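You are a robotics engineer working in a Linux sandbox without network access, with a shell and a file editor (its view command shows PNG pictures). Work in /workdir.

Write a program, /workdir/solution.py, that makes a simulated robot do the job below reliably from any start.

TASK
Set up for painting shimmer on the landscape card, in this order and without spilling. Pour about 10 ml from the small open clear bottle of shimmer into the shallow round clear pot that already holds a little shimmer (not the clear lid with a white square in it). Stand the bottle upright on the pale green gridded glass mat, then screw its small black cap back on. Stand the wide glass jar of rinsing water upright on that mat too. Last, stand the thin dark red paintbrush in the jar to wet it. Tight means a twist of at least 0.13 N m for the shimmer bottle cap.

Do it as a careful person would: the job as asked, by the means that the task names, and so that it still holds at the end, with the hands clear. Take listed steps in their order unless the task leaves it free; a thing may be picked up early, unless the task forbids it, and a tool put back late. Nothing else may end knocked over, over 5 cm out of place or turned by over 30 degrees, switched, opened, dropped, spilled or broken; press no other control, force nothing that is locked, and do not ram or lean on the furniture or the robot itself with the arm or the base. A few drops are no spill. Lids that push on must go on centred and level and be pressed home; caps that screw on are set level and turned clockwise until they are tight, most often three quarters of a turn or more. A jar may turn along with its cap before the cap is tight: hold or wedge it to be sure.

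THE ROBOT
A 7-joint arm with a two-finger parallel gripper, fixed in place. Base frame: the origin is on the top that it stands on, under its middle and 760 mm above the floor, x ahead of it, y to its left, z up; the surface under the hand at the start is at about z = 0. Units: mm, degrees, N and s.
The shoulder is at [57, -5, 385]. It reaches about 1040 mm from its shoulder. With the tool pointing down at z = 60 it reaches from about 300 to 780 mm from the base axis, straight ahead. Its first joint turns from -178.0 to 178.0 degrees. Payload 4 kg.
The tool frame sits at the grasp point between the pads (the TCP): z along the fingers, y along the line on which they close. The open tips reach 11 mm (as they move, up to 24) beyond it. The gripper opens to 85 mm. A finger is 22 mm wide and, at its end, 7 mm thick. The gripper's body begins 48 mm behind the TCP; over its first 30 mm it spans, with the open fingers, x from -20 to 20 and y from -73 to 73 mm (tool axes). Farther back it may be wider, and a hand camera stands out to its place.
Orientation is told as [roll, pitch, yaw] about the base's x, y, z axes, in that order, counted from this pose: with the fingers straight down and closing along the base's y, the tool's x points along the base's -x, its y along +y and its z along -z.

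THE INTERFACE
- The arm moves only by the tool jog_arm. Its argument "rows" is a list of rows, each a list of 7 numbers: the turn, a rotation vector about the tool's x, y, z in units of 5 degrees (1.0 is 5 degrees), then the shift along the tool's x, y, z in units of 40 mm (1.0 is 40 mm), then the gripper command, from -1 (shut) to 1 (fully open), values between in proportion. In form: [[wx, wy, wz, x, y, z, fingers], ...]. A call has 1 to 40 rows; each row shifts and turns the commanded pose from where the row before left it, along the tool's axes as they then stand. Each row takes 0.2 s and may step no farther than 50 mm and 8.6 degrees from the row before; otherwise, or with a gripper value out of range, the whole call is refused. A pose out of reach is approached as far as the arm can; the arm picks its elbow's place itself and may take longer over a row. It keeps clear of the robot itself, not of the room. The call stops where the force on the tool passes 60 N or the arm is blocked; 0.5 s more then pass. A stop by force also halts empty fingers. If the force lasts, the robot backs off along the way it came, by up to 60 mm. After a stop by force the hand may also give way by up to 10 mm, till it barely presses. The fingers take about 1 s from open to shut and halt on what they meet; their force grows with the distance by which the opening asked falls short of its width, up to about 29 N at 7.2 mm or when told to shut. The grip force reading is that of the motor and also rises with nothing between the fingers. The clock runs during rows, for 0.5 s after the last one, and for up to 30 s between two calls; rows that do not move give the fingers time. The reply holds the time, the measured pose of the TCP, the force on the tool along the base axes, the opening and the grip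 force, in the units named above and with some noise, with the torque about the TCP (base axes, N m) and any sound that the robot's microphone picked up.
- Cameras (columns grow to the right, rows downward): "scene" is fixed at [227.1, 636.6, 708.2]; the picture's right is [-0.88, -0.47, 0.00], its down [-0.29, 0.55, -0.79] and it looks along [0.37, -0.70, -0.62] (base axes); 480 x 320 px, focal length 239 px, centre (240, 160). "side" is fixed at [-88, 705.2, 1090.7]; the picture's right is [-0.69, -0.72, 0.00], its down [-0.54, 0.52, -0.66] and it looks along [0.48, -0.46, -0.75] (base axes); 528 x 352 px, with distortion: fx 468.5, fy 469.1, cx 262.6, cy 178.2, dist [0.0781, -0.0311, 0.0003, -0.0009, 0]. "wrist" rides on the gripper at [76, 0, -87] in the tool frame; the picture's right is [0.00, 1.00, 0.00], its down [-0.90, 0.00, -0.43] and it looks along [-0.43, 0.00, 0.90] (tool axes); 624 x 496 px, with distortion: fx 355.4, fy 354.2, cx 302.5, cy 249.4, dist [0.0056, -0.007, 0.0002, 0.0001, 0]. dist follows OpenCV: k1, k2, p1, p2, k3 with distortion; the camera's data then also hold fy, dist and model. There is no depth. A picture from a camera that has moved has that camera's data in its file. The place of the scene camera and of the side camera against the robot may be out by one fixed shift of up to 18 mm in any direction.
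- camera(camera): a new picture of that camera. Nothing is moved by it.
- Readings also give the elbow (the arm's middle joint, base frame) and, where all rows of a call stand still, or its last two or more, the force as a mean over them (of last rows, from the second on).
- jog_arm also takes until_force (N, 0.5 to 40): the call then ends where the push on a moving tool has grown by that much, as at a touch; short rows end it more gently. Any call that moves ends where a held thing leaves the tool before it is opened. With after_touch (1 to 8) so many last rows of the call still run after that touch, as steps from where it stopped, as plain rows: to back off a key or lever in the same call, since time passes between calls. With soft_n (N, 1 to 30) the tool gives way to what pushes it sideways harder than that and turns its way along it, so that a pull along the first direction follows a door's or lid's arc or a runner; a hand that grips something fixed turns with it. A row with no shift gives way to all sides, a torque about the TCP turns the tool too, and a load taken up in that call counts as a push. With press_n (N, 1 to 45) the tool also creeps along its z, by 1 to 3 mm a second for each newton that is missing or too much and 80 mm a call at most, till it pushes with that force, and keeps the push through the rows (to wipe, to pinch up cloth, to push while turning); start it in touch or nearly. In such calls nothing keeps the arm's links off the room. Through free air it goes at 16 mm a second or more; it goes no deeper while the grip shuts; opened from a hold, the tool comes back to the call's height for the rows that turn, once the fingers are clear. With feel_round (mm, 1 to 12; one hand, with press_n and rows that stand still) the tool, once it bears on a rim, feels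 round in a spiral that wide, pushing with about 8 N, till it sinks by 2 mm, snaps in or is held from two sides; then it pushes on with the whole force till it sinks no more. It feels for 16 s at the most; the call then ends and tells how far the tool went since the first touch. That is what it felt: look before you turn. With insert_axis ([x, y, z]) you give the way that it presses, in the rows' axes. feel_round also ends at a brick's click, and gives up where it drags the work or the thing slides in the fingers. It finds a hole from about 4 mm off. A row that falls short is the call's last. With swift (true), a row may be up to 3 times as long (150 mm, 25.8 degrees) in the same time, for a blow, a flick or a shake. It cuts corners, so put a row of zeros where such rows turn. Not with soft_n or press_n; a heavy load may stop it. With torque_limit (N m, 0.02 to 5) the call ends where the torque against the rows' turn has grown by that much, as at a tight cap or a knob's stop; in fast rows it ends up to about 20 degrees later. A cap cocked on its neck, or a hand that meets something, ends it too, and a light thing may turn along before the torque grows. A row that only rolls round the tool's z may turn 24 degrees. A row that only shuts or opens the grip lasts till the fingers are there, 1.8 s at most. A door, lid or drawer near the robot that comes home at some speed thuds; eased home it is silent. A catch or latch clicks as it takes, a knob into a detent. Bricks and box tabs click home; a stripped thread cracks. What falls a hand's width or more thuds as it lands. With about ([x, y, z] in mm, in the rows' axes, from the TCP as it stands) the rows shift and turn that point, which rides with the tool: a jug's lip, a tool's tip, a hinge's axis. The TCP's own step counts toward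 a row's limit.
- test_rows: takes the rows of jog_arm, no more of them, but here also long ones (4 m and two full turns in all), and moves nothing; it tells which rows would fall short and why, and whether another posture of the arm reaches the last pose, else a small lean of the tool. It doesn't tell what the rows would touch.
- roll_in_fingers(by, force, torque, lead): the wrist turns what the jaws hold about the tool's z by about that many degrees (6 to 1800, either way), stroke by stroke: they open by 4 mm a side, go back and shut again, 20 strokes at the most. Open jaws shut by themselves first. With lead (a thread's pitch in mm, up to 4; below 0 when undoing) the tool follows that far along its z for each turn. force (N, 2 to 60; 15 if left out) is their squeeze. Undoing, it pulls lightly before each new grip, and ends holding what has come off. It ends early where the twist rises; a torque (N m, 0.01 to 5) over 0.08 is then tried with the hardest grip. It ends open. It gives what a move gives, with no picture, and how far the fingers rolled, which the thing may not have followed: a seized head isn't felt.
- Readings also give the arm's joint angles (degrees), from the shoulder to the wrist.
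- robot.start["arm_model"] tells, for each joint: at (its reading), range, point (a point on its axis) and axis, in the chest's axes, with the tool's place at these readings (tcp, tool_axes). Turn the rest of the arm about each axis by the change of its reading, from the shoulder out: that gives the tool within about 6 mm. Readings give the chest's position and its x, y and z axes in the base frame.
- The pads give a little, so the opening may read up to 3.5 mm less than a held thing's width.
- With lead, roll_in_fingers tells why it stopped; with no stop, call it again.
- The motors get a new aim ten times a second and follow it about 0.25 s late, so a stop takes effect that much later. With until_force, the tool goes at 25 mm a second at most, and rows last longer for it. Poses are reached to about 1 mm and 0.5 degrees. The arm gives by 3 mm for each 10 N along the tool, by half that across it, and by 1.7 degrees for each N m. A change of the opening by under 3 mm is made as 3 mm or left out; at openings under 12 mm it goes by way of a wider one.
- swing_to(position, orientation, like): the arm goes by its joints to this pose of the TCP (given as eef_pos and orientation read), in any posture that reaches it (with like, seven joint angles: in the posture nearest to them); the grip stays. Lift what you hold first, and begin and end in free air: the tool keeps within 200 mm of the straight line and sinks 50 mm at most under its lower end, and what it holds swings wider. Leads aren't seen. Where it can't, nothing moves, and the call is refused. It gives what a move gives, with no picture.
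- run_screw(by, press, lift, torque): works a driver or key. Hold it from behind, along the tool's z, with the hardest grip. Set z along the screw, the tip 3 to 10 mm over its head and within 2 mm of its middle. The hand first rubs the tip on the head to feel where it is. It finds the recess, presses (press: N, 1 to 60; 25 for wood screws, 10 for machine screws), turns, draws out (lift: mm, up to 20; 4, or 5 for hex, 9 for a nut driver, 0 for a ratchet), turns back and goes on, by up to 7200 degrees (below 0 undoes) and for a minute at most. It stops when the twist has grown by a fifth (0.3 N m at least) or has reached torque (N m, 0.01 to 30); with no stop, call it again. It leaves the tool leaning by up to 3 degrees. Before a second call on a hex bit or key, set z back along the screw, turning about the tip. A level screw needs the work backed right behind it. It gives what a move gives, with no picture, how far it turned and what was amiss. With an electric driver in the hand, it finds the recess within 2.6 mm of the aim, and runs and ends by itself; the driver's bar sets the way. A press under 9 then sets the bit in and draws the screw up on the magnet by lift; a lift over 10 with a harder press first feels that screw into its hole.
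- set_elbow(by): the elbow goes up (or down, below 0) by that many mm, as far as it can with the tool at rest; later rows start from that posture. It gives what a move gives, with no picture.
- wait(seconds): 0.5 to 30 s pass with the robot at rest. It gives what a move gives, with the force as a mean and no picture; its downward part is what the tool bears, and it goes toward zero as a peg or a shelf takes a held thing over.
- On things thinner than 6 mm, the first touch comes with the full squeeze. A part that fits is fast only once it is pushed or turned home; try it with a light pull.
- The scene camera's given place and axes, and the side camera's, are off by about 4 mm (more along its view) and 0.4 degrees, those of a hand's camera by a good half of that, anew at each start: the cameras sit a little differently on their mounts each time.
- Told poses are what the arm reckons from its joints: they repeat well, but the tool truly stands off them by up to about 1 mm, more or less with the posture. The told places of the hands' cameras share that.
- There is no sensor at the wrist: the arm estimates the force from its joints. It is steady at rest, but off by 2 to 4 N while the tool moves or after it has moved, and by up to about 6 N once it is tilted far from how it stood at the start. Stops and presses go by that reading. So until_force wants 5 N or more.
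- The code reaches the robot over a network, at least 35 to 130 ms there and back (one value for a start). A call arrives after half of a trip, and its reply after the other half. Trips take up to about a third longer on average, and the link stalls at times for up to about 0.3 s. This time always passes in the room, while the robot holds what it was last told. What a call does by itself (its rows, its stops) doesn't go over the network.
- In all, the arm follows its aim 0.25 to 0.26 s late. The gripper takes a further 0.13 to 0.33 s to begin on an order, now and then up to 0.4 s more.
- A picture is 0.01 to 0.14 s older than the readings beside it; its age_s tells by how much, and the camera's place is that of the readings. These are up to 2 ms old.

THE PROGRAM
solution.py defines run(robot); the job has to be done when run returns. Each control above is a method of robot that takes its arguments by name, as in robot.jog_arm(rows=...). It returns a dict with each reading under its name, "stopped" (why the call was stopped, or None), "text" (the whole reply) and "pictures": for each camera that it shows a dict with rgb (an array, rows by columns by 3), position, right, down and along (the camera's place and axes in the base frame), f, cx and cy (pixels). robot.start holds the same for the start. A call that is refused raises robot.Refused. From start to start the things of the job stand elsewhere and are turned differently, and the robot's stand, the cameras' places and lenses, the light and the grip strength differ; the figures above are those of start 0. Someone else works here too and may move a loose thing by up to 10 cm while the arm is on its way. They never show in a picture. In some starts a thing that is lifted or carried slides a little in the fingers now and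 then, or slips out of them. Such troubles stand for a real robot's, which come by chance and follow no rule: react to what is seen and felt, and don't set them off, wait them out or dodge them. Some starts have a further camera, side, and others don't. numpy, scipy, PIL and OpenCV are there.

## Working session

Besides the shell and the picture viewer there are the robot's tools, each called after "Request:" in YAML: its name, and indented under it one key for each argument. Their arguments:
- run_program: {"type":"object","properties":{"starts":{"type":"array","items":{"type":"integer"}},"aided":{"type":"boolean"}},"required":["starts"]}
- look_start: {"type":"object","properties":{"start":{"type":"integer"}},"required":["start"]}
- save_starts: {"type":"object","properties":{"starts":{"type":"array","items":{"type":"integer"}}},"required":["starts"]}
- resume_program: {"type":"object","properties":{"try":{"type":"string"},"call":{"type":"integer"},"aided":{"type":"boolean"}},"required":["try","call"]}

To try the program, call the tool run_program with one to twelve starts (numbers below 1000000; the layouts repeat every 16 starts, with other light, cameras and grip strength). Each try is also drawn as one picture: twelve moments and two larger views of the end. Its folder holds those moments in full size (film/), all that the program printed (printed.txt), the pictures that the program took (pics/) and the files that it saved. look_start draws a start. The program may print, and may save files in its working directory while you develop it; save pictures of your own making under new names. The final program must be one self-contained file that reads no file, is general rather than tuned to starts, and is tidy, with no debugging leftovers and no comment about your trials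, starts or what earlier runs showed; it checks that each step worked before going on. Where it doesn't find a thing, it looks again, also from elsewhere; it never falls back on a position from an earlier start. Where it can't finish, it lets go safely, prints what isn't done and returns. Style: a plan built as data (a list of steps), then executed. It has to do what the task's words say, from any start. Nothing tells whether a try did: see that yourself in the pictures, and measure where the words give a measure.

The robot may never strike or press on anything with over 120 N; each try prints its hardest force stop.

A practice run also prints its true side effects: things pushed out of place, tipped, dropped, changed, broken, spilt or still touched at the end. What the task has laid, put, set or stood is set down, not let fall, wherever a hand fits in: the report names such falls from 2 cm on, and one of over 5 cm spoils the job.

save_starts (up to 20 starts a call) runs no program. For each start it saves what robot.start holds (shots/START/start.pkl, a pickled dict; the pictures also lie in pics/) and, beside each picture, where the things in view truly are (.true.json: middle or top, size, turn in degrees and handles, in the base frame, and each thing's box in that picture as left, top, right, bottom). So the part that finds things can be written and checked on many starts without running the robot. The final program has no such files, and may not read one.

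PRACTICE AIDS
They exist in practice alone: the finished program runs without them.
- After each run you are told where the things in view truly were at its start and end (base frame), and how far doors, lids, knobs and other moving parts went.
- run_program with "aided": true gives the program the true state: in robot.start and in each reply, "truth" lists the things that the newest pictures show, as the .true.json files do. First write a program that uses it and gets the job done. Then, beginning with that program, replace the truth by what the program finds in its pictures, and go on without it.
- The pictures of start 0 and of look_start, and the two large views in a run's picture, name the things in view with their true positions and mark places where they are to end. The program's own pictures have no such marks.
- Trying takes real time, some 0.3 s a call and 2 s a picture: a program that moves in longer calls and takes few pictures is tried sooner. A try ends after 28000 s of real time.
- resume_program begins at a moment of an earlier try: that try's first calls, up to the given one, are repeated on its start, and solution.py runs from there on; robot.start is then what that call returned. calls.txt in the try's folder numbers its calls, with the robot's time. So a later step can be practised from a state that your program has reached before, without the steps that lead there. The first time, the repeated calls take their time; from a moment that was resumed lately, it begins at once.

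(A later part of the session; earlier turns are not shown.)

Request:
run_program:
  starts: [0,1,2,3,4,5,7,8,9,12,13,15]
  aided: true

```text
start 0: the program ran to its end; ended at 471 s after 219 calls; force stops 0; side effects: none; picture: runs/029_start0/film.png
truly, at the start (base frame, mm): shimmer bottle middle [727.0, 102.0, 37.0], turned 4.0 degrees; clear shimmer pot middle [464.0, 205.0, 15.0], turned 30.0 degrees; glass craft mat middle [370.0, 111.0, 3.0], turned -45.0 degrees; rinsing jar middle [632.0, 446.0, 37.0], turned -133.0 degrees; fine red paintbrush middle [279.0, 144.0, 7.0], turned 4.0 degrees; cloud stencil pack middle [527.0, -72.0, 4.0], turned -36.0 degrees; clear pot lid middle [649.0, 37.0, 5.0], turned -179.0 degrees; small glaze swatch middle [650.0, 34.0, 3.0], turned -16.0 degrees; red rubber stamp strip middle [545.0, -82.0, 2.0], turned -54.0 degrees; landscape card middle [415.0, 78.0, 7.0], turned -91.0 degrees; white mixing cup middle [559.0, 255.0, 20.0], turned -45.0 degrees
truly, at the end (base frame, mm): shimmer bottle middle [383.0, 244.0, 42.0], turned 43.0 degrees; clear shimmer pot middle [464.0, 205.0, 15.0], turned 30.0 degrees; glass craft mat middle [370.0, 111.0, 3.0], turned -45.0 degrees; rinsing jar middle [534.0, 115.0, 42.0], turned -173.0 degrees; fine red paintbrush middle [279.0, 144.0, 7.0], turned 4.0 degrees; landscape card middle [415.0, 78.0, 7.0], turned -91.0 degrees; shimmer bottle cap middle [383.0, 244.0, 75.0], turned -154.0 degrees; white mixing cup middle [559.0, 255.0, 20.0], turned -45.0 degrees; cloud stencil pack middle [527.0, -72.0, 4.0], turned -36.0 degrees; clear pot lid middle [649.0, 37.0, 5.0], turned -179.0 degrees; small glaze swatch middle [650.0, 34.0, 3.0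], turned -16.0 degrees; red rubber stamp strip middle [545.0, -82.0, 2.0], turned -54.0 degrees; with love foam sticker middle [647.0, 336.0, 1.0], turned -42.0 degrees; small bead dish middle [739.0, 273.0, 12.0], turned -45.0 degrees; get well foam sticker middle [668.0, 357.0, 1.0], turned -42.0 degrees; sticker backing sheet middle [668.0, 357.0, 0.0], turned -42.0 degrees
survey #32 69s; pour #126 244s; stand_bottle #126 0s; seat_cap #152 46s; screw_cap #194 70s; Setback: the arm did not get through (out of reach).; FAILED stand the jar on the mat #219 Setback('the arm did not get through (out of reach)')

start 1: the program ran to its end; ended at 386 s after 206 calls; force stops 0; side effects: none; picture: runs/029_start1/film.png
truly, at the start (base frame, mm): shimmer bottle middle [549.0, 626.0, 37.0], turned -102.0 degrees; clear shimmer pot middle [468.0, 452.0, 15.0], turned 110.0 degrees; glass craft mat middle [333.0, 390.0, 3.0], turned 0.0 degrees; rinsing jar middle [285.0, 735.0, 37.0], turned 109.0 degrees; fine red paintbrush middle [211.0, 419.0, 7.0], turned 65.0 degrees; shimmer bottle cap middle [450.0, 130.0, 7.0], turned 0.0 degrees; landscape card middle [388.0, 398.0, 7.0], turned -46.0 degrees; red rubber stamp strip middle [594.0, 377.0, 2.0], turned -9.0 degrees; cloud stencil pack middle [574.0, 372.0, 4.0], turned 9.0 degrees
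truly, at the end (base frame, mm): shimmer bottle middle [354.0, 515.0, 42.0], turned 35.0 degrees; clear shimmer pot middle [468.0, 452.0, 15.0], turned 110.0 degrees; glass craft mat middle [333.0, 390.0, 3.0], turned 0.0 degrees; rinsing jar middle [310.0, 319.0, 42.0], turned 16.0 degrees; fine red paintbrush middle [322.0, 296.0, 78.0], turned 112.0 degrees; shimmer bottle cap middle [354.0, 515.0, 75.0], turned -173.0 degrees; ochre pastel lid middle [73.0, 451.0, 12.0], turned 86.0 degrees; landscape card middle [388.0, 398.0, 7.0], turned -46.0 degrees; ochre pastel pan middle [73.0, 451.0, 7.0], turned 86.0 degrees; empty cellophane sleeve middle [1.0, 342.0, 1.0], its own corners [[-24.0, 269.0, 0.0], [58.0, 289.0, 1.0], [26.0, 415.0, 2.0], [-56.0, 395.0, 2.0]], 100% lying open; peach pastel lid middle [67.0, 542.0, 12.0], turned 103.0 degrees; peach pastel pan middle [67.0, 542.0, 7.0], turned 103.0 degrees; blue paintbrush middle [80.0, 623.0, 9.0], turned 0.0 degrees; white mixing cup middle [365.0, 625.0, 20.0], turned 0.0 degrees; white brush tray middle [80.0, 645.0, 7.0], turned 0.0 degrees; cloud stencil pack middle [574.0, 372.0, 4.0], turned 9.0 degrees
survey #32 65s; pour #77 129s; stand_bottle #77 0s; seat_cap #103 45s; screw_cap #143 69s; stand_jar #174 45s; wet_brush #206 42s

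start 2: the program ran to its end; ended at 501 s after 245 calls; force stops 0; side effects: none; picture: runs/029_start2/film.png
truly, at the start (base frame, mm): shimmer bottle middle [594.0, 583.0, 37.0], turned 79.0 degrees; clear shimmer pot middle [299.0, 437.0, 15.0], turned 49.0 degrees; glass craft mat middle [383.0, 290.0, 3.0], turned 0.0 degrees; rinsing jar middle [307.0, 658.0, 37.0], turned 72.0 degrees; fine red paintbrush middle [318.0, 165.0, 7.0], turned 170.0 degrees; shimmer bottle cap middle [500.0, 30.0, 7.0], turned 0.0 degrees; red rubber stamp strip middle [644.0, 277.0, 2.0], turned -9.0 degrees; cloud stencil pack middle [624.0, 272.0, 4.0], turned 9.0 degrees; landscape card middle [438.0, 298.0, 7.0], turned -46.0 degrees
truly, at the end (base frame, mm): shimmer bottle middle [387.0, 416.0, 42.0], turned -53.0 degrees; clear shimmer pot middle [299.0, 437.0, 15.0], turned 49.0 degrees; glass craft mat middle [383.0, 290.0, 3.0], turned 0.0 degrees; rinsing jar middle [266.0, 339.0, 42.0], turned 72.0 degrees; fine red paintbrush middle [288.0, 326.0, 78.0], turned 150.0 degrees; ochre pastel lid middle [123.0, 351.0, 12.0], turned 86.0 degrees; ochre pastel pan middle [123.0, 351.0, 7.0], turned 86.0 degrees; peach pastel lid middle [117.0, 442.0, 12.0], turned 103.0 degrees; peach pastel pan middle [117.0, 442.0, 7.0], turned 103.0 degrees; shimmer bottle cap middle [387.0, 416.0, 75.0], turned -42.0 degrees; blue paintbrush middle [130.0, 523.0, 9.0], turned 0.0 degrees; empty cellophane sleeve middle [51.0, 242.0, 1.0], its own corners [[26.0, 169.0, 0.0], [108.0, 189.0, 1.0], [76.0, 315.0, 2.0], [-6.0, 295.0, 2.0]], 100% lying open; white brush tray middle [130.0, 545.0, 7.0], turned 0.0 degrees; yellow paintbrush middle [130.0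, 560.0, 8.0], turned 0.0 degrees; blank card middle [-75.0, 390.0, 0.0], turned 88.0 degrees; landscape card middle [438.0, 298.0, 7.0], turned -46.0 degrees
survey #34 79s; Setback: the bottle has slid in the fingers.; pour #111 199s; stand_bottle #111 0s; seat_cap #136 38s; screw_cap #178 70s; stand_jar #210 182s; wet_brush #245 45s

start 3: the program ran to its end; ended at 582 s after 268 calls; force stops 0; side effects: none; picture: runs/029_start3/film.png
truly, at the start (base frame, mm): shimmer bottle middle [489.0, 568.0, 37.0], turned 20.0 degrees; clear shimmer pot middle [508.0, 458.0, 15.0], turned 103.0 degrees; glass craft mat middle [383.0, 340.0, 3.0], turned 0.0 degrees; rinsing jar middle [306.0, 740.0, 37.0], turned 71.0 degrees; fine red paintbrush middle [292.0, 410.0, 7.0], turned -85.0 degrees; sealed leaf stamp pack middle [160.0, 758.0, 390.0], turned 0.0 degrees; ochre pastel lid middle [123.0, 401.0, 12.0], turned 86.0 degrees; peach pastel lid middle [117.0, 492.0, 12.0], turned 103.0 degrees; ochre pastel pan middle [123.0, 401.0, 7.0], turned 86.0 degrees; peach pastel pan middle [117.0, 492.0, 7.0], turned 103.0 degrees; blue paintbrush middle [130.0, 573.0, 9.0], turned 0.0 degrees; white brush tray middle [130.0, 595.0, 7.0], turned 0.0 degrees; yellow paintbrush middle [130.0, 610.0, 8.0], turned 0.0 degrees; empty cellophane sleeve middle [51.0, 292.0, 1.0], its own corners [[26.0, 219.0, 0.0], [108.0, 239.0, 1.0], [76.0, 365.0, 2.0], [-6.0, 345.0, 2.0]], 100% lying open
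truly, at the end (base frame, mm): shimmer bottle middle [418.0, 468.0, 42.0], turned -101.0 degrees; clear shimmer pot middle [508.0, 458.0, 15.0], turned 103.0 degrees; glass craft mat middle [383.0, 340.0, 3.0], turned 0.0 degrees; rinsing jar middle [306.0, 740.0, 37.0], turned 71.0 degrees; fine red paintbrush middle [292.0, 410.0, 7.0], turned -85.0 degrees; white mixing cup middle [415.0, 575.0, 20.0], turned 0.0 degrees; with love foam sticker middle [420.0, 695.0, 1.0], turned 3.0 degrees; get well foam sticker middle [420.0, 725.0, 1.0], turned 3.0 degrees; sticker backing sheet middle [420.0, 725.0, 0.0], turned 3.0 degrees; shimmer bottle cap middle [418.0, 468.0, 75.0], turned -165.0 degrees; good luck foam sticker middle [420.0, 755.0, 1.0], turned 3.0 degrees; small bead dish middle [530.0, 715.0, 12.0], turned 0.0 degrees; brush pot middle [190.0, 715.0, 48.0], turned 0.0 degrees; bead jar lid middle [620.0, 725.0, 44.0], turned 0.0 degrees; bead jar middle [620.0, 725.0, 23.0], turned 0.0 degrees; white brush tray middle [130.0, 595.0, 7.0], turned 0.0 degrees
survey #34 79s; pour #77 162s; stand_bottle #77 0s; seat_cap #103 41s; screw_cap #143 68s; Setback: the rinsing jar is no longer in its place.; Setback: the rinsing jar is no longer in its place.; Setback: the rinsing jar is no longer in its place.; Setback: the rinsing jar is no longer in its place.; Setback: the rinsing jar is no longer in its place.; Setback: the rinsing jar is no longer in its place.; Setback: the rinsing jar is no longer in its place.; FAILED stand the jar on the mat #268 Trouble('it did not work in 7 attempts')

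start 4: the program ran to its end; ended at 460 s after 211 calls; force stops 0; side effects: none; picture: runs/029_start4/film.png
truly, at the start (base frame, mm): shimmer bottle middle [578.0, 170.0, 37.0], turned 7.0 degrees; clear shimmer pot middle [379.0, 509.0, 15.0], turned -153.0 degrees; glass craft mat middle [290.0, 467.0, 3.0], turned -90.0 degrees; rinsing jar middle [574.0, 527.0, 37.0], turned -142.0 degrees; fine red paintbrush middle [317.0, 598.0, 7.0], turned 176.0 degrees; purple heat tool plug middle [738.0, 65.0, 110.0], turned -90.0 degrees; clamp lamp plug middle [738.0, -50.0, 110.0], turned -90.0 degrees; bead jar lid middle [675.0, 230.0, 44.0], turned -90.0 degrees; purple heat tool cord middle [491.0, -127.0, 6.0]; bead jar middle [675.0, 230.0, 23.0], turned -90.0 degrees; small glaze swatch middle [434.0, 214.0, 3.0], turned -62.0 degrees; clear pot lid middle [435.0, 217.0, 5.0], turned 136.0 degrees; clamp lamp cord middle [687.0, -131.0, 14.0]; purple heat tool middle [352.0, -150.0, 28.0], turned 180.0 degrees
truly, at the end (base frame, mm): shimmer bottle middle [426.0, 434.0, 42.0], turned -132.0 degrees; clear shimmer pot middle [379.0, 509.0, 15.0], turned -153.0 degrees; glass craft mat middle [290.0, 467.0, 3.0], turned -90.0 degrees; rinsing jar middle [222.0, 493.0, 42.0], turned -142.0 degrees; fine red paintbrush middle [246.0, 487.0, 78.0], turned 163.0 degrees; landscape card middle [298.0, 412.0, 7.0], turned -136.0 degrees; shimmer bottle cap middle [426.0, 434.0, 75.0], turned 101.0 degrees; cloud stencil pack middle [272.0, 226.0, 4.0], turned -81.0 degrees; red rubber stamp strip middle [277.0, 206.0, 2.0], turned -99.0 degrees; ochre pastel lid middle [351.0, 727.0, 12.0], turned -4.0 degrees; ochre pastel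 pan middle [351.0, 727.0, 7.0], turned -4.0 degrees; empty cellophane sleeve middle [242.0, 799.0, 1.0], its own corners [[169.0, 824.0, 0.0], [190.0, 742.0, 1.0], [316.0, 774.0, 2.0], [295.0, 856.0, 2.0]], 100% lying open
survey #34 76s; pour #82 197s; stand_bottle #82 0s; seat_cap #108 42s; screw_cap #148 65s; stand_jar #176 319s; wet_brush #211 51s

start 5: the program ran to its end; ended at 460 s after 209 calls; force stops 0; side effects: none; picture: runs/029_start5/film.png
truly, at the start (base frame, mm): shimmer bottle middle [619.0, 683.0, 37.0], turned -116.0 degrees; clear shimmer pot middle [190.0, 441.0, 15.0], turned -158.0 degrees; glass craft mat middle [283.0, 390.0, 3.0], turned 0.0 degrees; rinsing jar middle [209.0, 777.0, 37.0], turned -61.0 degrees; fine red paintbrush middle [235.0, 261.0, 7.0], turned -147.0 degrees; sealed leaf stamp pack middle [60.0, 808.0, 390.0], turned 0.0 degrees; ochre pastel lid middle [23.0, 451.0, 12.0], turned 86.0 degrees; ochre pastel pan middle [23.0, 451.0, 7.0], turned 86.0 degrees; peach pastel lid middle [17.0, 542.0, 12.0], turned 103.0 degrees; peach pastel pan middle [17.0, 542.0, 7.0], turned 103.0 degrees; empty cellophane sleeve middle [-49.0, 342.0, 1.0], its own corners [[-74.0, 269.0, 0.0], [8.0, 289.0, 1.0], [-24.0, 415.0, 2.0], [-106.0, 395.0, 2.0]], 100% lying open; blue paintbrush middle [30.0, 623.0, 9.0], turned 0.0 degrees; white brush tray middle [30.0, 645.0, 7.0], turned 0.0 degrees; yellow paintbrush middle [30.0, 660.0, 8.0], turned 0.0 degrees; blank card middle [-175.0, 490.0, 0.0], turned 88.0 degrees; black ink pad lid middle [-150.0, 635.0, 14.0], turned 3.0 degrees
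truly, at the end (base frame, mm): shimmer bottle middle [234.0, 514.0, 42.0], turned 135.0 degrees; clear shimmer pot middle [190.0, 441.0, 15.0], turned -158.0 degrees; glass craft mat middle [283.0, 390.0, 3.0], turned 0.0 degrees; rinsing jar middle [418.0, 449.0, 42.0], turned -60.0 degrees; fine red paintbrush middle [442.0, 457.0, 78.0], turned -160.0 degrees; landscape card middle [338.0, 398.0, 7.0], turned -46.0 degrees; shimmer bottle cap middle [234.0, 514.0, 75.0], turned -163.0 degrees; cloud stencil pack middle [524.0, 372.0, 4.0], turned 9.0 degrees; red rubber stamp strip middle [544.0, 377.0, 2.0], turned -9.0 degrees; clear pot lid middle [533.0, 535.0, 5.0], turned -134.0 degrees; small glaze swatch middle [536.0, 534.0, 3.0], turned 28.0 degrees; white mixing cup middle [315.0, 625.0, 20.0], turned 0.0 degrees; ochre pastel lid middle [23.0, 451.0, 12.0], turned 86.0 degrees; ochre pastel pan middle [23.0, 451.0, 7.0], turned 86.0 degrees; navy card middle [720.0, 290.0, 0.0], turned 86.0 degrees
survey #32 61s; pour #81 195s; stand_bottle #81 0s; seat_cap #107 45s; screw_cap #147 69s; stand_jar #177 154s; wet_brush #209 46s

start 7: the program ran to its end; ended at 381 s after 198 calls; force stops 0; side effects: none; picture: runs/029_start7/film.png
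truly, at the start (base frame, mm): shimmer bottle middle [298.0, 684.0, 37.0], turned 168.0 degrees; clear shimmer pot middle [520.0, 266.0, 15.0], turned -47.0 degrees; glass craft mat middle [383.0, 390.0, 3.0], turned 0.0 degrees; rinsing jar middle [293.0, 769.0, 37.0], turned -80.0 degrees; fine red paintbrush middle [310.0, 337.0, 7.0], turned -83.0 degrees; ochre pastel lid middle [123.0, 451.0, 12.0], turned 86.0 degrees; ochre pastel pan middle [123.0, 451.0, 7.0], turned 86.0 degrees; landscape card middle [438.0, 398.0, 7.0], turned -46.0 degrees; peach pastel lid middle [117.0, 542.0, 12.0], turned 103.0 degrees; empty cellophane sleeve middle [51.0, 342.0, 1.0], its own corners [[26.0, 269.0, 0.0], [108.0, 289.0, 1.0], [76.0, 415.0, 2.0], [-6.0, 395.0, 2.0]], 100% lying open; peach pastel pan middle [117.0, 542.0, 7.0], turned 103.0 degrees
truly, at the end (base frame, mm): shimmer bottle middle [347.0, 467.0, 42.0], turned -62.0 degrees; clear shimmer pot middle [520.0, 266.0, 15.0], turned -47.0 degrees; glass craft mat middle [383.0, 390.0, 3.0], turned 0.0 degrees; rinsing jar middle [492.0, 507.0, 42.0], turned -82.0 degrees; fine red paintbrush middle [486.0, 532.0, 78.0], turned -70.0 degrees; shimmer bottle cap middle [347.0, 467.0, 75.0], turned -169.0 degrees; landscape card middle [438.0, 398.0, 7.0], turned -46.0 degrees; white mixing cup middle [415.0, 625.0, 20.0], turned 0.0 degrees; cloud stencil pack middle [624.0, 372.0, 4.0], turned 9.0 degrees; red rubber stamp strip middle [644.0, 377.0, 2.0], turned -9.0 degrees; clear pot lid middle [633.0, 535.0, 5.0], turned -134.0 degrees; small glaze swatch middle [636.0, 534.0, 3.0], turned 28.0 degrees; ochre pastel lid middle [123.0, 451.0, 12.0], turned 86.0 degrees; ochre pastel pan middle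 [123.0, 451.0, 7.0], turned 86.0 degrees; with love foam sticker middle [420.0, 745.0, 1.0], turned 3.0 degrees; peach pastel lid middle [117.0, 542.0, 12.0], turned 103.0 degrees
survey #32 74s; pour #77 140s; stand_bottle #77 0s; seat_cap #102 38s; screw_cap #142 67s; stand_jar #168 64s; wet_brush #198 38s

start 8: the program ran to its end; ended at 454 s after 214 calls; force stops 0; side effects: none; picture: runs/029_start8/film.png
truly, at the start (base frame, mm): shimmer bottle middle [520.0, 579.0, 37.0], turned 93.0 degrees; clear shimmer pot middle [193.0, 440.0, 15.0], turned -108.0 degrees; glass craft mat middle [283.0, 290.0, 3.0], turned 0.0 degrees; rinsing jar middle [223.0, 561.0, 37.0], turned 84.0 degrees; fine red paintbrush middle [252.0, 176.0, 7.0], turned -143.0 degrees; sealed leaf stamp pack middle [60.0, 708.0, 390.0], turned 0.0 degrees; white mixing cup middle [315.0, 525.0, 20.0], turned 0.0 degrees; peach pastel lid middle [17.0, 442.0, 12.0], turned 103.0 degrees; ochre pastel lid middle [23.0, 351.0, 12.0], turned 86.0 degrees; peach pastel pan middle [17.0, 442.0, 7.0], turned 103.0 degrees; landscape card middle [338.0, 298.0, 7.0], turned -46.0 degrees; ochre pastel pan middle [23.0, 351.0, 7.0], turned 86.0 degrees; blue paintbrush middle [30.0, 523.0, 9.0], turned 0.0 degrees; white brush tray middle [30.0, 545.0, 7.0], turned 0.0 degrees; yellow paintbrush middle [30.0, 560.0, 8.0], turned 0.0 degrees; brush pot middle [90.0, 665.0, 48.0], turned 0.0 degrees
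truly, at the end (base frame, mm): shimmer bottle middle [242.0, 367.0, 42.0], turned -34.0 degrees; clear shimmer pot middle [193.0, 440.0, 15.0], turned -108.0 degrees; glass craft mat middle [283.0, 290.0, 3.0], turned 0.0 degrees; rinsing jar middle [394.0, 407.0, 42.0], turned 84.0 degrees; fine red paintbrush middle [417.0, 416.0, 78.0], turned -160.0 degrees; shimmer bottle cap middle [242.0, 367.0, 75.0], turned 71.0 degrees; landscape card middle [338.0, 298.0, 7.0], turned -46.0 degrees; cloud stencil pack middle [524.0, 272.0, 4.0], turned 9.0 degrees; red rubber stamp strip middle [544.0, 277.0, 2.0], turned -9.0 degrees; white mixing cup middle [315.0, 525.0, 20.0], turned 0.0 degrees; clear pot lid middle [533.0, 435.0, 5.0], turned -134.0 degrees; small glaze swatch middle [536.0, 434.0, 3.0], turned 28.0 degrees; with love foam sticker middle [320.0, 645.0, 1.0], turned 3.0 degrees; ochre pastel lid middle [23.0, 351.0, 12.0], turned 86.0 degrees; ochre pastel pan middle [23.0, 351.0, 7.0], turned 86.0 degrees; small bead dish middle [430.0, 665.0, 12.0], turned 0.0 degrees
survey #32 78s; pour #80 161s; stand_bottle #80 0s; seat_cap #108 45s; screw_cap #150 72s; stand_jar #182 320s; wet_brush #214 42s

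start 9: the program ran to its end; ended at 651 s after 321 calls; force stops 0; side effects: none; picture: runs/029_start9/film.png
truly, at the start (base frame, mm): shimmer bottle middle [342.0, 511.0, 37.0], turned 94.0 degrees; clear shimmer pot middle [520.0, 210.0, 15.0], turned -48.0 degrees; glass craft mat middle [383.0, 290.0, 3.0], turned 0.0 degrees; rinsing jar middle [337.0, 646.0, 37.0], turned 95.0 degrees; fine red paintbrush middle [295.0, 243.0, 7.0], turned 47.0 degrees; sealed leaf stamp pack middle [160.0, 708.0, 390.0], turned 0.0 degrees; peach pastel lid middle [117.0, 442.0, 12.0], turned 103.0 degrees; blue paintbrush middle [130.0, 523.0, 9.0], turned 0.0 degrees; peach pastel pan middle [117.0, 442.0, 7.0], turned 103.0 degrees; yellow paintbrush middle [130.0, 560.0, 8.0], turned 0.0 degrees; white brush tray middle [130.0, 545.0, 7.0], turned 0.0 degrees; brush pot middle [190.0, 665.0, 48.0], turned 0.0 degrees; ochre pastel lid middle [123.0, 351.0, 12.0], turned 86.0 degrees; ochre pastel pan middle [123.0, 351.0, 7.0], turned 86.0 degrees; white mixing cup middle [415.0, 525.0, 20.0], turned 0.0 degrees; black ink pad lid middle [-50.0, 535.0, 14.0], turned 3.0 degrees
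truly, at the end (base frame, mm): shimmer bottle middle [436.0, 173.0, 42.0], turned -7.0 degrees; clear shimmer pot middle [520.0, 210.0, 15.0], turned -47.0 degrees; glass craft mat middle [383.0, 290.0, 3.0], turned 0.0 degrees; rinsing jar middle [337.0, 407.0, 42.0], turned 95.0 degrees; fine red paintbrush middle [316.0, 421.0, 78.0], turned -34.0 degrees; shimmer bottle cap middle [436.0, 173.0, 75.0], turned -4.0 degrees; landscape card middle [438.0, 298.0, 7.0], turned -46.0 degrees; ochre pastel lid middle [123.0, 351.0, 12.0], turned 86.0 degrees; ochre pastel pan middle [123.0, 351.0, 7.0], turned 86.0 degrees; peach pastel lid middle [117.0, 442.0, 12.0], turned 103.0 degrees; peach pastel pan middle [117.0, 442.0, 7.0], turned 103.0 degrees; white mixing cup middle [415.0, 525.0, 20.0], turned 0.0 degrees; empty cellophane sleeve middle [51.0, 242.0, 1.0], its own corners [[26.0, 169.0, 0.0], [108.0, 189.0, 1.0], [76.0, 315.0, 2.0], [-6.0, 295.0, 2.0]], 100% lying open; blue paintbrush middle [130.0, 523.0, 9.0], turned 0.0 degrees; white brush tray middle [130.0, 545.0, 7.0], turned 0.0 degrees; yellow paintbrush middle [130.0, 560.0, 8.0], turned 0.0 degrees
survey #34 82s; pour #158 278s; stand_bottle #158 0s; seat_cap #181 33s; Setback: the arm did not get through (stopped in row 3: the held thing left the tool; the commanded pose is no; screw_cap #262 143s; stand_jar #290 146s; wet_brush #321 37s

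start 12: the program ran to its end; ended at 251 s after 173 calls; force stops 0; side effects: shimmer bottle tipped; spilled 15 ml or g; pot was pushed out of place; something was spilt; picture: runs/029_start12/film.png
truly, at the start (base frame, mm): shimmer bottle middle [429.0, 623.0, 37.0], turned 34.0 degrees; clear shimmer pot middle [466.0, 473.0, 15.0], turned 53.0 degrees; glass craft mat middle [333.0, 390.0, 3.0], turned 0.0 degrees; rinsing jar middle [261.0, 733.0, 37.0], turned 116.0 degrees; fine red paintbrush middle [384.0, 230.0, 7.0], turned 10.0 degrees; landscape card middle [388.0, 398.0, 7.0], turned -46.0 degrees; white mixing cup middle [365.0, 625.0, 20.0], turned 0.0 degrees; cloud stencil pack middle [574.0, 372.0, 4.0], turned 9.0 degrees; ochre pastel lid middle [73.0, 451.0, 12.0], turned 86.0 degrees; red rubber stamp strip middle [594.0, 377.0, 2.0], turned -9.0 degrees; ochre pastel pan middle [73.0, 451.0, 7.0], turned 86.0 degrees; clear pot lid middle [583.0, 535.0, 5.0], turned -134.0 degrees; small glaze swatch middle [586.0, 534.0, 3.0], turned 28.0 degrees; shimmer bottle cap middle [450.0, 130.0, 7.0], turned 0.0 degrees; peach pastel lid middle [67.0, 542.0, 12.0], turned 103.0 degrees
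truly, at the end (base frame, mm): shimmer bottle middle [467.0, 599.0, 19.0], turned 38.0 degrees; clear shimmer pot middle [482.0, 350.0, 15.0], turned 26.0 degrees; glass craft mat middle [333.0, 390.0, 3.0], turned 0.0 degrees; rinsing jar middle [261.0, 733.0, 37.0], turned 116.0 degrees; fine red paintbrush middle [384.0, 230.0, 7.0], turned 10.0 degrees; shimmer bottle cap middle [450.0, 130.0, 7.0], turned 0.0 degrees; landscape card middle [376.0, 388.0, 7.0], turned -58.0 degrees
survey #32 74s; Setback: the bottle has slid in the fingers.; Setback: the arm did not get through (out of reach).; FAILED pour about 10 ml of shimmer into the pot #173 Trouble('the shimmer bottle is not in sight')

start 13: the program ran to its end; ended at 480 s after 210 calls; force stops 0; side effects: none; picture: runs/029_start13/film.png
truly, at the start (base frame, mm): shimmer bottle middle [351.0, 575.0, 37.0], turned 0.0 degrees; clear shimmer pot middle [511.0, 258.0, 15.0], turned -168.0 degrees; glass craft mat middle [383.0, 340.0, 3.0], turned 0.0 degrees; rinsing jar middle [297.0, 700.0, 37.0], turned -174.0 degrees; fine red paintbrush middle [486.0, 172.0, 7.0], turned -176.0 degrees; shimmer bottle cap middle [500.0, 80.0, 7.0], turned 0.0 degrees; red rubber stamp strip middle [644.0, 327.0, 2.0], turned -9.0 degrees; cloud stencil pack middle [624.0, 322.0, 4.0], turned 9.0 degrees; landscape card middle [438.0, 348.0, 7.0], turned -46.0 degrees; navy card middle [820.0, 240.0, 0.0], turned 86.0 degrees
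truly, at the end (base frame, mm): shimmer bottle middle [390.0, 252.0, 42.0], turned 168.0 degrees; clear shimmer pot middle [511.0, 258.0, 15.0], turned -168.0 degrees; glass craft mat middle [383.0, 340.0, 3.0], turned 0.0 degrees; rinsing jar middle [296.0, 456.0, 42.0], turned -174.0 degrees; fine red paintbrush middle [283.0, 477.0, 78.0], turned -57.0 degrees; peach pastel lid middle [117.0, 492.0, 12.0], turned 103.0 degrees; ochre pastel lid middle [123.0, 401.0, 12.0], turned 86.0 degrees; peach pastel pan middle [117.0, 492.0, 7.0], turned 103.0 degrees; ochre pastel pan middle [123.0, 401.0, 7.0], turned 86.0 degrees; blue paintbrush middle [130.0, 573.0, 9.0], turned 0.0 degrees; white brush tray middle [130.0, 595.0, 7.0], turned 0.0 degrees; yellow paintbrush middle [130.0, 610.0, 8.0], turned 0.0 degrees; sealed leaf stamp pack middle [160.0, 758.0, 390.0], turned 0.0 degrees; brush pot middle [190.0, 715.0, 48.0], turned 0.0 degrees; shimmer bottle cap middle [390.0, 252.0, 75.0], turned -159.0 degrees; empty cellophane sleeve middle [51.0, 292.0, 1.0], its own corners [[26.0, 219.0, 0.0], [108.0, 239.0, 1.0], [76.0, 365.0, 2.0], [-6.0, 345.0, 2.0]], 100% lying open
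survey #34 75s; pour #80 147s; stand_bottle #80 0s; seat_cap #103 31s; screw_cap #145 68s; stand_jar #175 99s; wet_brush #210 159s

start 15: the program ran to its end; ended at 508 s after 250 calls; force stops 0; side effects: none; picture: runs/029_start15/film.png
truly, at the start (base frame, mm): shimmer bottle middle [557.0, 630.0, 37.0], turned 43.0 degrees; clear shimmer pot middle [550.0, 260.0, 15.0], turned -97.0 degrees; glass craft mat middle [433.0, 390.0, 3.0], turned 0.0 degrees; rinsing jar middle [355.0, 741.0, 37.0], turned -5.0 degrees; fine red paintbrush middle [366.0, 339.0, 7.0], turned 172.0 degrees; blank card middle [-25.0, 490.0, 0.0], turned 88.0 degrees; ochre pastel lid middle [173.0, 451.0, 12.0], turned 86.0 degrees; peach pastel lid middle [167.0, 542.0, 12.0], turned 103.0 degrees; ochre pastel pan middle [173.0, 451.0, 7.0], turned 86.0 degrees; black ink pad lid middle [0.0, 635.0, 14.0], turned 3.0 degrees; peach pastel pan middle [167.0, 542.0, 7.0], turned 103.0 degrees; empty cellophane sleeve middle [101.0, 342.0, 1.0], its own corners [[76.0, 269.0, 0.0], [158.0, 289.0, 1.0], [126.0, 415.0, 2.0], [44.0, 395.0, 2.0]], 100% lying open; punch lever middle [-210.0, 540.0, 71.0], turned to -0.0 degrees (shut 0.0, open 16.0); black ink pad middle [0.0, 635.0, 8.0], turned 3.0 degrees; blue paintbrush middle [180.0, 623.0, 9.0], turned 0.0 degrees; sealed leaf stamp pack middle [210.0, 808.0, 390.0], turned 0.0 degrees
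truly, at the end (base frame, mm): shimmer bottle middle [466.0, 256.0, 42.0], turned -62.0 degrees; clear shimmer pot middle [550.0, 260.0, 15.0], turned -97.0 degrees; glass craft mat middle [433.0, 390.0, 3.0], turned 0.0 degrees; rinsing jar middle [358.0, 506.0, 42.0], turned 36.0 degrees; fine red paintbrush middle [379.0, 521.0, 78.0], turned -151.0 degrees; shimmer bottle cap middle [466.0, 256.0, 75.0], turned -72.0 degrees; landscape card middle [488.0, 398.0, 7.0], turned -46.0 degrees; ochre pastel lid middle [173.0, 451.0, 12.0], turned 86.0 degrees; ochre pastel pan middle [173.0, 451.0, 7.0], turned 86.0 degrees; white mixing cup middle [465.0, 625.0, 20.0], turned 0.0 degrees; peach pastel lid middle [167.0, 542.0, 12.0], turned 103.0 degrees; peach pastel pan middle [167.0, 542.0, 7.0], turned 103.0 degrees; empty cellophane sleeve middle [101.0, 342.0, 1.0], its own corners [[76.0, 269.0, 0.0], [158.0, 289.0, 1.0], [126.0, 415.0, 2.0], [44.0, 395.0, 2.0]], 100% lying open; blue paintbrush middle [180.0, 623.0, 9.0], turned 0.0 degrees; cloud stencil pack middle [674.0, 372.0, 4.0], turned 9.0 degrees; white brush tray middle [180.0, 645.0, 7.0], turned 0.0 degrees
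truly, parts that move: punch lever turns from 0 (shut) to 16 (open) degrees: -0 at the start, -0 to -0 on the way, -0 at the end
survey #36 85s; pour #78 175s; stand_bottle #78 0s; seat_cap #101 31s; Setback: the arm did not get through (stopped in row 4: the held thing left the tool; the commanded pose is no; screw_cap #186 159s; stand_jar #217 45s; wet_brush #249 46s
```

```bash
cd /workdir; sed -n '/PLAN/,$p' runs/029_start12/log.txt | cut -c1-250 | head -60; cat runs/029_start12/trace.txt | grep -v "^    " | head -30
```

```text
  PLAN shimmer bottle 27 s
#43 jog_arm  15 t 67.3 [474.1, 569.9, 81.1] [0.2, 55.0, -50.5] F [-0.1, -2.3, -1.9] M [0.43, 0.16, -0.2] gap 85.2 0.0 q [18, 100, -85, 36, -144, -71, -89]
#44 camera wrist pour:reach_for
  SPOT bottle 8 ok [1.12] [ 0.1 -0.1]
#45 jog_arm  1 t 68.5 [473.8, 569.7, 80.4] [0.1, 54.9, -50.6] F [0.2, -2.4, -2.2] M [0.55, 0.2, -0.17] gap 65.2 0.1 q [18, 100, -85, 36, -144, -70, -90] mean force: [0.12, -2.56, -2.07]
#46 jog_arm  2 t 69.5 [442.8, 607.1, 46.3] [0.0, 54.9, -50.6] F [1.0, -0.2, -2.2] M [0.17, 0.39, 0.07] gap 65.2 0.1 q [23, 103, -85, 34, -144, -66, -89]
#47 jog_arm {'until_force': 10} 6 t 71.3 [428.8, 623.4, 32.0] [0.1, 54.9, -50.6] F [1.5, -0.2, -1.9] M [0.25, 0.48, 0.05] gap 65.2 0.1 q [25, 104, -85, 33, -144, -65, -89]
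#48 jog_arm  1 t 73.4 [429.1, 623.2, 32.2] [0.1, 54.9, -50.6] F [1.6, -0.1, -1.9] M [0.26, 0.48, 0.04] gap 36.5 38.4 q [25, 104, -85, 33, -144, -65, -89] mean force: [1.48, -0.12, -1.86]
#49 camera wrist pour:pour
  HELD shimmer bottle [ 0.1 -0.2  0.1] 0 0
#51 jog_arm  7 t 77.3 [430.0, 622.9, 68.6] [0.1, 54.9, -50.5] F [-1.1, 0.6, -4.9] M [0.3, 0.52, -0.36] gap 36.5 38.0 q [24, 101, -84, 37, -144, -65, -92]
#52 jog_arm  23 t 82.5 [491.6, 401.7, 67.9] [-0.1, 55.0, -70.9] F [-0.3, -0.9, -4.8] M [0.34, 0.27, -0.25] gap 36.0 38.6 q [-15, 100, -76, 81, -137, -42, -108] mean force: [-0.67, -1.25, -4.46]
#53 jog_arm  2 t 83.4 [491.7, 401.6, 51.8] [-0.2, 55.0, -70.9] F [-0.4, -2.6, -2.9] M [0.34, 0.26, -0.17] gap 36.0 37.9 q [-15, 101, -76, 80, -136, -42, -106]
#54 camera wrist pour:bring
  HELD shimmer bottle [-8.4  0.4  6.5] 1 0
  NOTE bring shimmer pot 0.8
  SPOT pot 130.0 ok [0.74, 0.26] [-0.4 -0.6]
#55 camera wrist pour:check_grip
  HELD shimmer bottle [-8.4  0.4  6.5] 1 0
Setback: the bottle has slid in the fingers.
#56 wait {'seconds': 1} 0 t 85.5 [491.6, 401.6, 51.9] [-0.2, 55.0, -70.9] F [-0.4, -2.4, -3.1] M [0.31, 0.28, -0.14] gap 36.0 37.7 q [-15, 101, -76, 80, -136, -42, -106] mean force: [-0.45, -2.51, -3.19]
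#57 jog_arm  2 t 86.6 [491.2, 401.6, 58.0] [-0.1, 55.0, -70.8] F [-1.4, -2.3, -5.9] M [0.69, 0.26, -0.53] gap 36.0 38.0 q [-15, 100, -76, 80, -136, -42, -107]
#59 jog_arm  3 t 88.1 [491.3, 401.7, 73.9] [-0.1, 55.0, -70.8] F [-1.5, -2.9, -3.7] M [0.53, 0.04, -0.5] gap 36.0 38.0 q [-15, 99, -76, 81, -137, -42, -108]
#60 jog_arm  23 t 93.3 [428.6, 624.3, 72.5] [0.1, 55.1, -50.7] F [0.3, -1.1, -3.5] M [0.41, 0.36, -0.13] gap 36.0 37.4 q [24, 101, -86, 38, -143, -64, -93] mean force: [0.56, -0.66, -3.35]
#61 jog_arm {'until_force': 6} 19 t 96.4 [429.8, 623.7, 42.8] [0.1, 55.0, -50.8] F [-0.5, -0.8, -0.5] M [0.2, 0.07, -0.02] gap 36.0 37.9 q [25, 104, -86, 34, -143, -65, -90] stopped in row 13: the force on the tool changed by as much as was asked; th
#62 jog_arm  1 t 97.7 [429.3, 623.3, 42.8] [0.1, 55.0, -50.8] F [0.1, -0.9, -1.3] M [0.13, 0.23, -0.1] gap 64.8 0.1 q [24, 104, -86, 35, -143, -65, -90] mean force: [-0.07, -0.86, -1.12]
#63 jog_arm  6 t 99.5 [472.9, 568.7, 91.9] [0.1, 55.1, -50.8] F [-0.6, -0.1, -0.8] M [0.06, 0.28, -0.29] gap 64.8 0.0 q [18, 100, -86, 38, -144, -70, -91]
#64 jog_arm  1 t 100.8 [473.4, 568.5, 91.7] [0.1, 55.1, -50.8] F [-0.5, -0.7, -0.4] M [0.04, 0.21, -0.34] gap 84.8 0.0 q [18, 100, -86, 38, -144, -70, -91] mean force: [-0.35, -0.54, -0.39]
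#66 jog_arm  16 t 104.6 [384.0, 609.5, 170.0] [0.2, -25.4, 18.0] F [-0.8, -3.3, -3.1] M [0.52, -0.31, -0.04] gap 84.8 0.1 q [47, 67, -56, 69, -98, -70, -94]
#67 camera wrist pour/bottle:close_views
#69 jog_arm  15 t 108.5 [452.2, 581.1, 169.6] [0.1, -25.4, 117.8] F [-1.1, -0.9, -2.5] M [0.12, 0.06, -0.26] gap 84.8 0.0 q [24, 84, -86, 54, -115, -72, 43]
#70 camera wrist pour/bottle:close_views
  SPOT bottle 30 ok [0.88] [0.7 0.1]
  NOTE level 34.91 poured -0.08
  PLAN shimmer bottle 6 s
#71 jog_arm  9 t 118.0 [213.8, 430.3, 280.4] [0.1, -25.4, 117.8] F [-1.8, -2.0, -5.7] M [0.59, -0.06, -0.27] gap 84.8 0.1 q [8, 62, -95, 111, -117, -59, -1]
#72 swing_to  0 t 124.9 [114.3, 509.6, 383.0] [0.1, 54.9, -50.5] F [-1.7, -2.6, -3.5] M [0.49, 0.45, -0.47] gap 84.8 0.1 q [52, 21, -4, 112, -71, 55, 122]
#74 jog_arm  14 t 128.5 [473.9, 570.9, 79.6] [-0.1, 55.0, -50.7] F [-0.7, -1.6, -2.5] M [0.21, 0.32, -0.22] gap 84.8 0.1 q [34, 85, 4, 37, -61, 78, 121]
#75 camera wrist pour:reach_for
  SPOT bottle 8 ok [1.14] [-0.3 -0.4]
#76 jog_arm  1 t 129.9 [473.7, 571.0, 79.5] [-0.1, 55.0, -50.7] F [-0.4, -1.6, -2.6] M [0.24, 0.39, -0.31] gap 64.8 0.0 q [34, 85, 4, 37, -61, 78, 121] mean force: [-0.42, -1.63, -2.55]
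#77 jog_arm  2 t 131.6 [443.0, 607.3, 46.1] [-0.1, 55.0, -50.7] F [-0.4, -0.9, -1.6] M [0.15, 0.38, -0.25] gap 64.8 0.1 q [38, 88, 3, 36, -62, 74, 120]
#78 jog_arm {'until_force': 10} 6 t 133.3 [429.0, 623.0, 31.2] [-0.2, 54.9, -50.7] F [-1.1, -2.0, -2.4] M [0.32, 0.21, -0.2] gap 64.8 0.0 q [39, 90, 2, 34, -62, 72, 120]
#79 jog_arm  1 t 135.4 [429.2, 622.9, 32.2] [-0.2, 55.0, -50.7] F [-0.8, -1.6, -2.1] M [0.28, 0.18, -0.33] gap 36.0 38.2 q [39, 90, 2, 34, -62, 72, 120] mean force: [-1.0, -1.55, -2.37]
#80 camera wrist pour:pour
  HELD shimmer bottle [0.1 0.6 0.1] 0 0
#82 jog_arm  7 t 139.0 [429.6, 623.1, 68.1] [-0.1, 55.0, -50.7] F [-0.9, 0.7, -1.5] M [0.09, 0.15, -0.28] gap 36.0 38.5 q [40, 85, 4, 38, -63, 73, 120]
#83 jog_arm  23 t 144.1 [492.8, 401.2, 67.9] [-0.3, 55.0, -70.8] F [0.3, -1.3, -3.9] M [0.41, 0.3, -0.25] gap 35.2 37.5 q [19, 71, 2, 82, -72, 62, 148] mean force: [0.39, -1.46, -3.67]
#84 jog_arm  2 t 145.1 [492.5, 403.5, 61.2] [-0.2, 55.1, -70.6] F [-3.0, -3.0, 12.6] M [0.05, 0.2, -0.13] gap 35.2 37.7 q [19, 72, 2, 81, -72, 62, 149]
Setback: the arm did not get through (out of reach).
#85 wait {'seconds': 1} 0 t 146.6 [492.9, 403.5, 61.2] [-0.1, 55.1, -70.6] F [-2.2, -2.9, 12.4] M [0.08, 0.2, -0.1] gap 35.2 37.9 q [19, 72, 2, 81, -72, 62, 149] mean force: [-2.69, -2.91, 12.43]
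#86 jog_arm  2 t 147.6 [493.0, 403.3, 61.3] [0.0, 55.2, -70.5] F [-0.2, -0.8, 2.2] M [0.39, 0.14, -0.07] gap 35.2 38.3 q [18, 72, 2, 81, -72, 62, 149]
#88 jog_arm  2 t 148.9 [492.8, 400.8, 69.7] [-0.3, 54.9, -70.8] F [-0.8, -1.4, -4.8] M [0.66, 0.24, -0.51] gap 35.2 37.4 q [18, 70, 2, 82, -72, 62, 148]
#89 jog_arm  23 t 154.1 [429.2, 623.2, 73.5] [0.2, 55.2, -50.5] F [-1.8, -0.5, -1.7] M [0.08, 0.11, -0.28] gap 35.2 36.7 q [39, 84, 2, 39, -62, 72, 120] mean force: [-1.81, -0.37, -1.97]
#90 jog_arm {'until_force': 6} 19 t 155.2 [429.4, 623.6, 62.4] [0.2, 55.3, -50.4] F [-1.0, -0.5, -1.2] M [0.02, 0.1, -0.17] gap 23.2 0.9 q [40, 86, 4, 38, -64, 73, 120] stopped in row 4: the held thing left the tool; the commanded pose is now the mea
#91 jog_arm  1 t 156.9 [429.2, 623.7, 62.3] [0.2, 55.3, -50.4] F [-1.1, -0.9, -0.9] M [-0.01, 0.06, -0.19] gap 65.2 0.0 q [40, 86, 4, 38, -64, 73, 120] mean force: [-1.12, -0.87, -0.96]
#92 jog_arm  6 t 159.4 [472.0, 570.7, 109.3] [0.2, 55.3, -50.4] F [0.0, -1.1, -1.2] M [0.37, 0.25, -0.26] gap 65.2 0.0 q [34, 81, 4, 40, -61, 79, 121]
#93 jog_arm  1 t 160.8 [473.1, 570.3, 110.4] [0.2, 55.3, -50.5] F [-1.1, -2.2, -1.4] M [0.26, 0.1, -0.33] gap 85.2 0.1 q [34, 81, 4, 40, -61, 79, 120] mean force: [-0.96, -2.08, -1.36]
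#95 jog_arm  16 t 164.7 [383.2, 609.6, 169.9] [-0.1, -25.3, 18.2] F [-2.5, -1.4, -2.7] M [0.21, -0.38, -0.07] gap 85.2 0.0 q [88, 58, 36, 71, -15, 41, 137]
#96 camera wrist pour/bottle:close_views
Traceback (most recent call last):
  File "/workdir/src/g_steps.py", line 313, in perform
  File "/workdir/src/g_steps.py", line 102, in pour
  File "/workdir/src/g_steps.py", line 99, in check_grip
dev.Setback: the bottle has slid in the fingers
Traceback (most recent call last):
  File "/workdir/src/g_steps.py", line 313, in perform
  File "/workdir/src/g_steps.py", line 88, in pour
  File "/workdir/src/f_job.py", line 259, in bring
  File "/workdir/src/a_geometry.py", line 294, in move
dev.Setback: the arm did not get through (out of reach)
Traceback (most recent call last):
  File "/workdir/aided.py", line 51, in go
  File "/workdir/src/g_steps.py", line 310, in perform
  File "/workdir/src/g_steps.py", line 59, in dose_poured
  File "/workdir/aided.py", line 19, in find
  File "/workdir/src/f_job.py", line 149, in find
dev.Trouble: the shimmer bottle is not in sight
```

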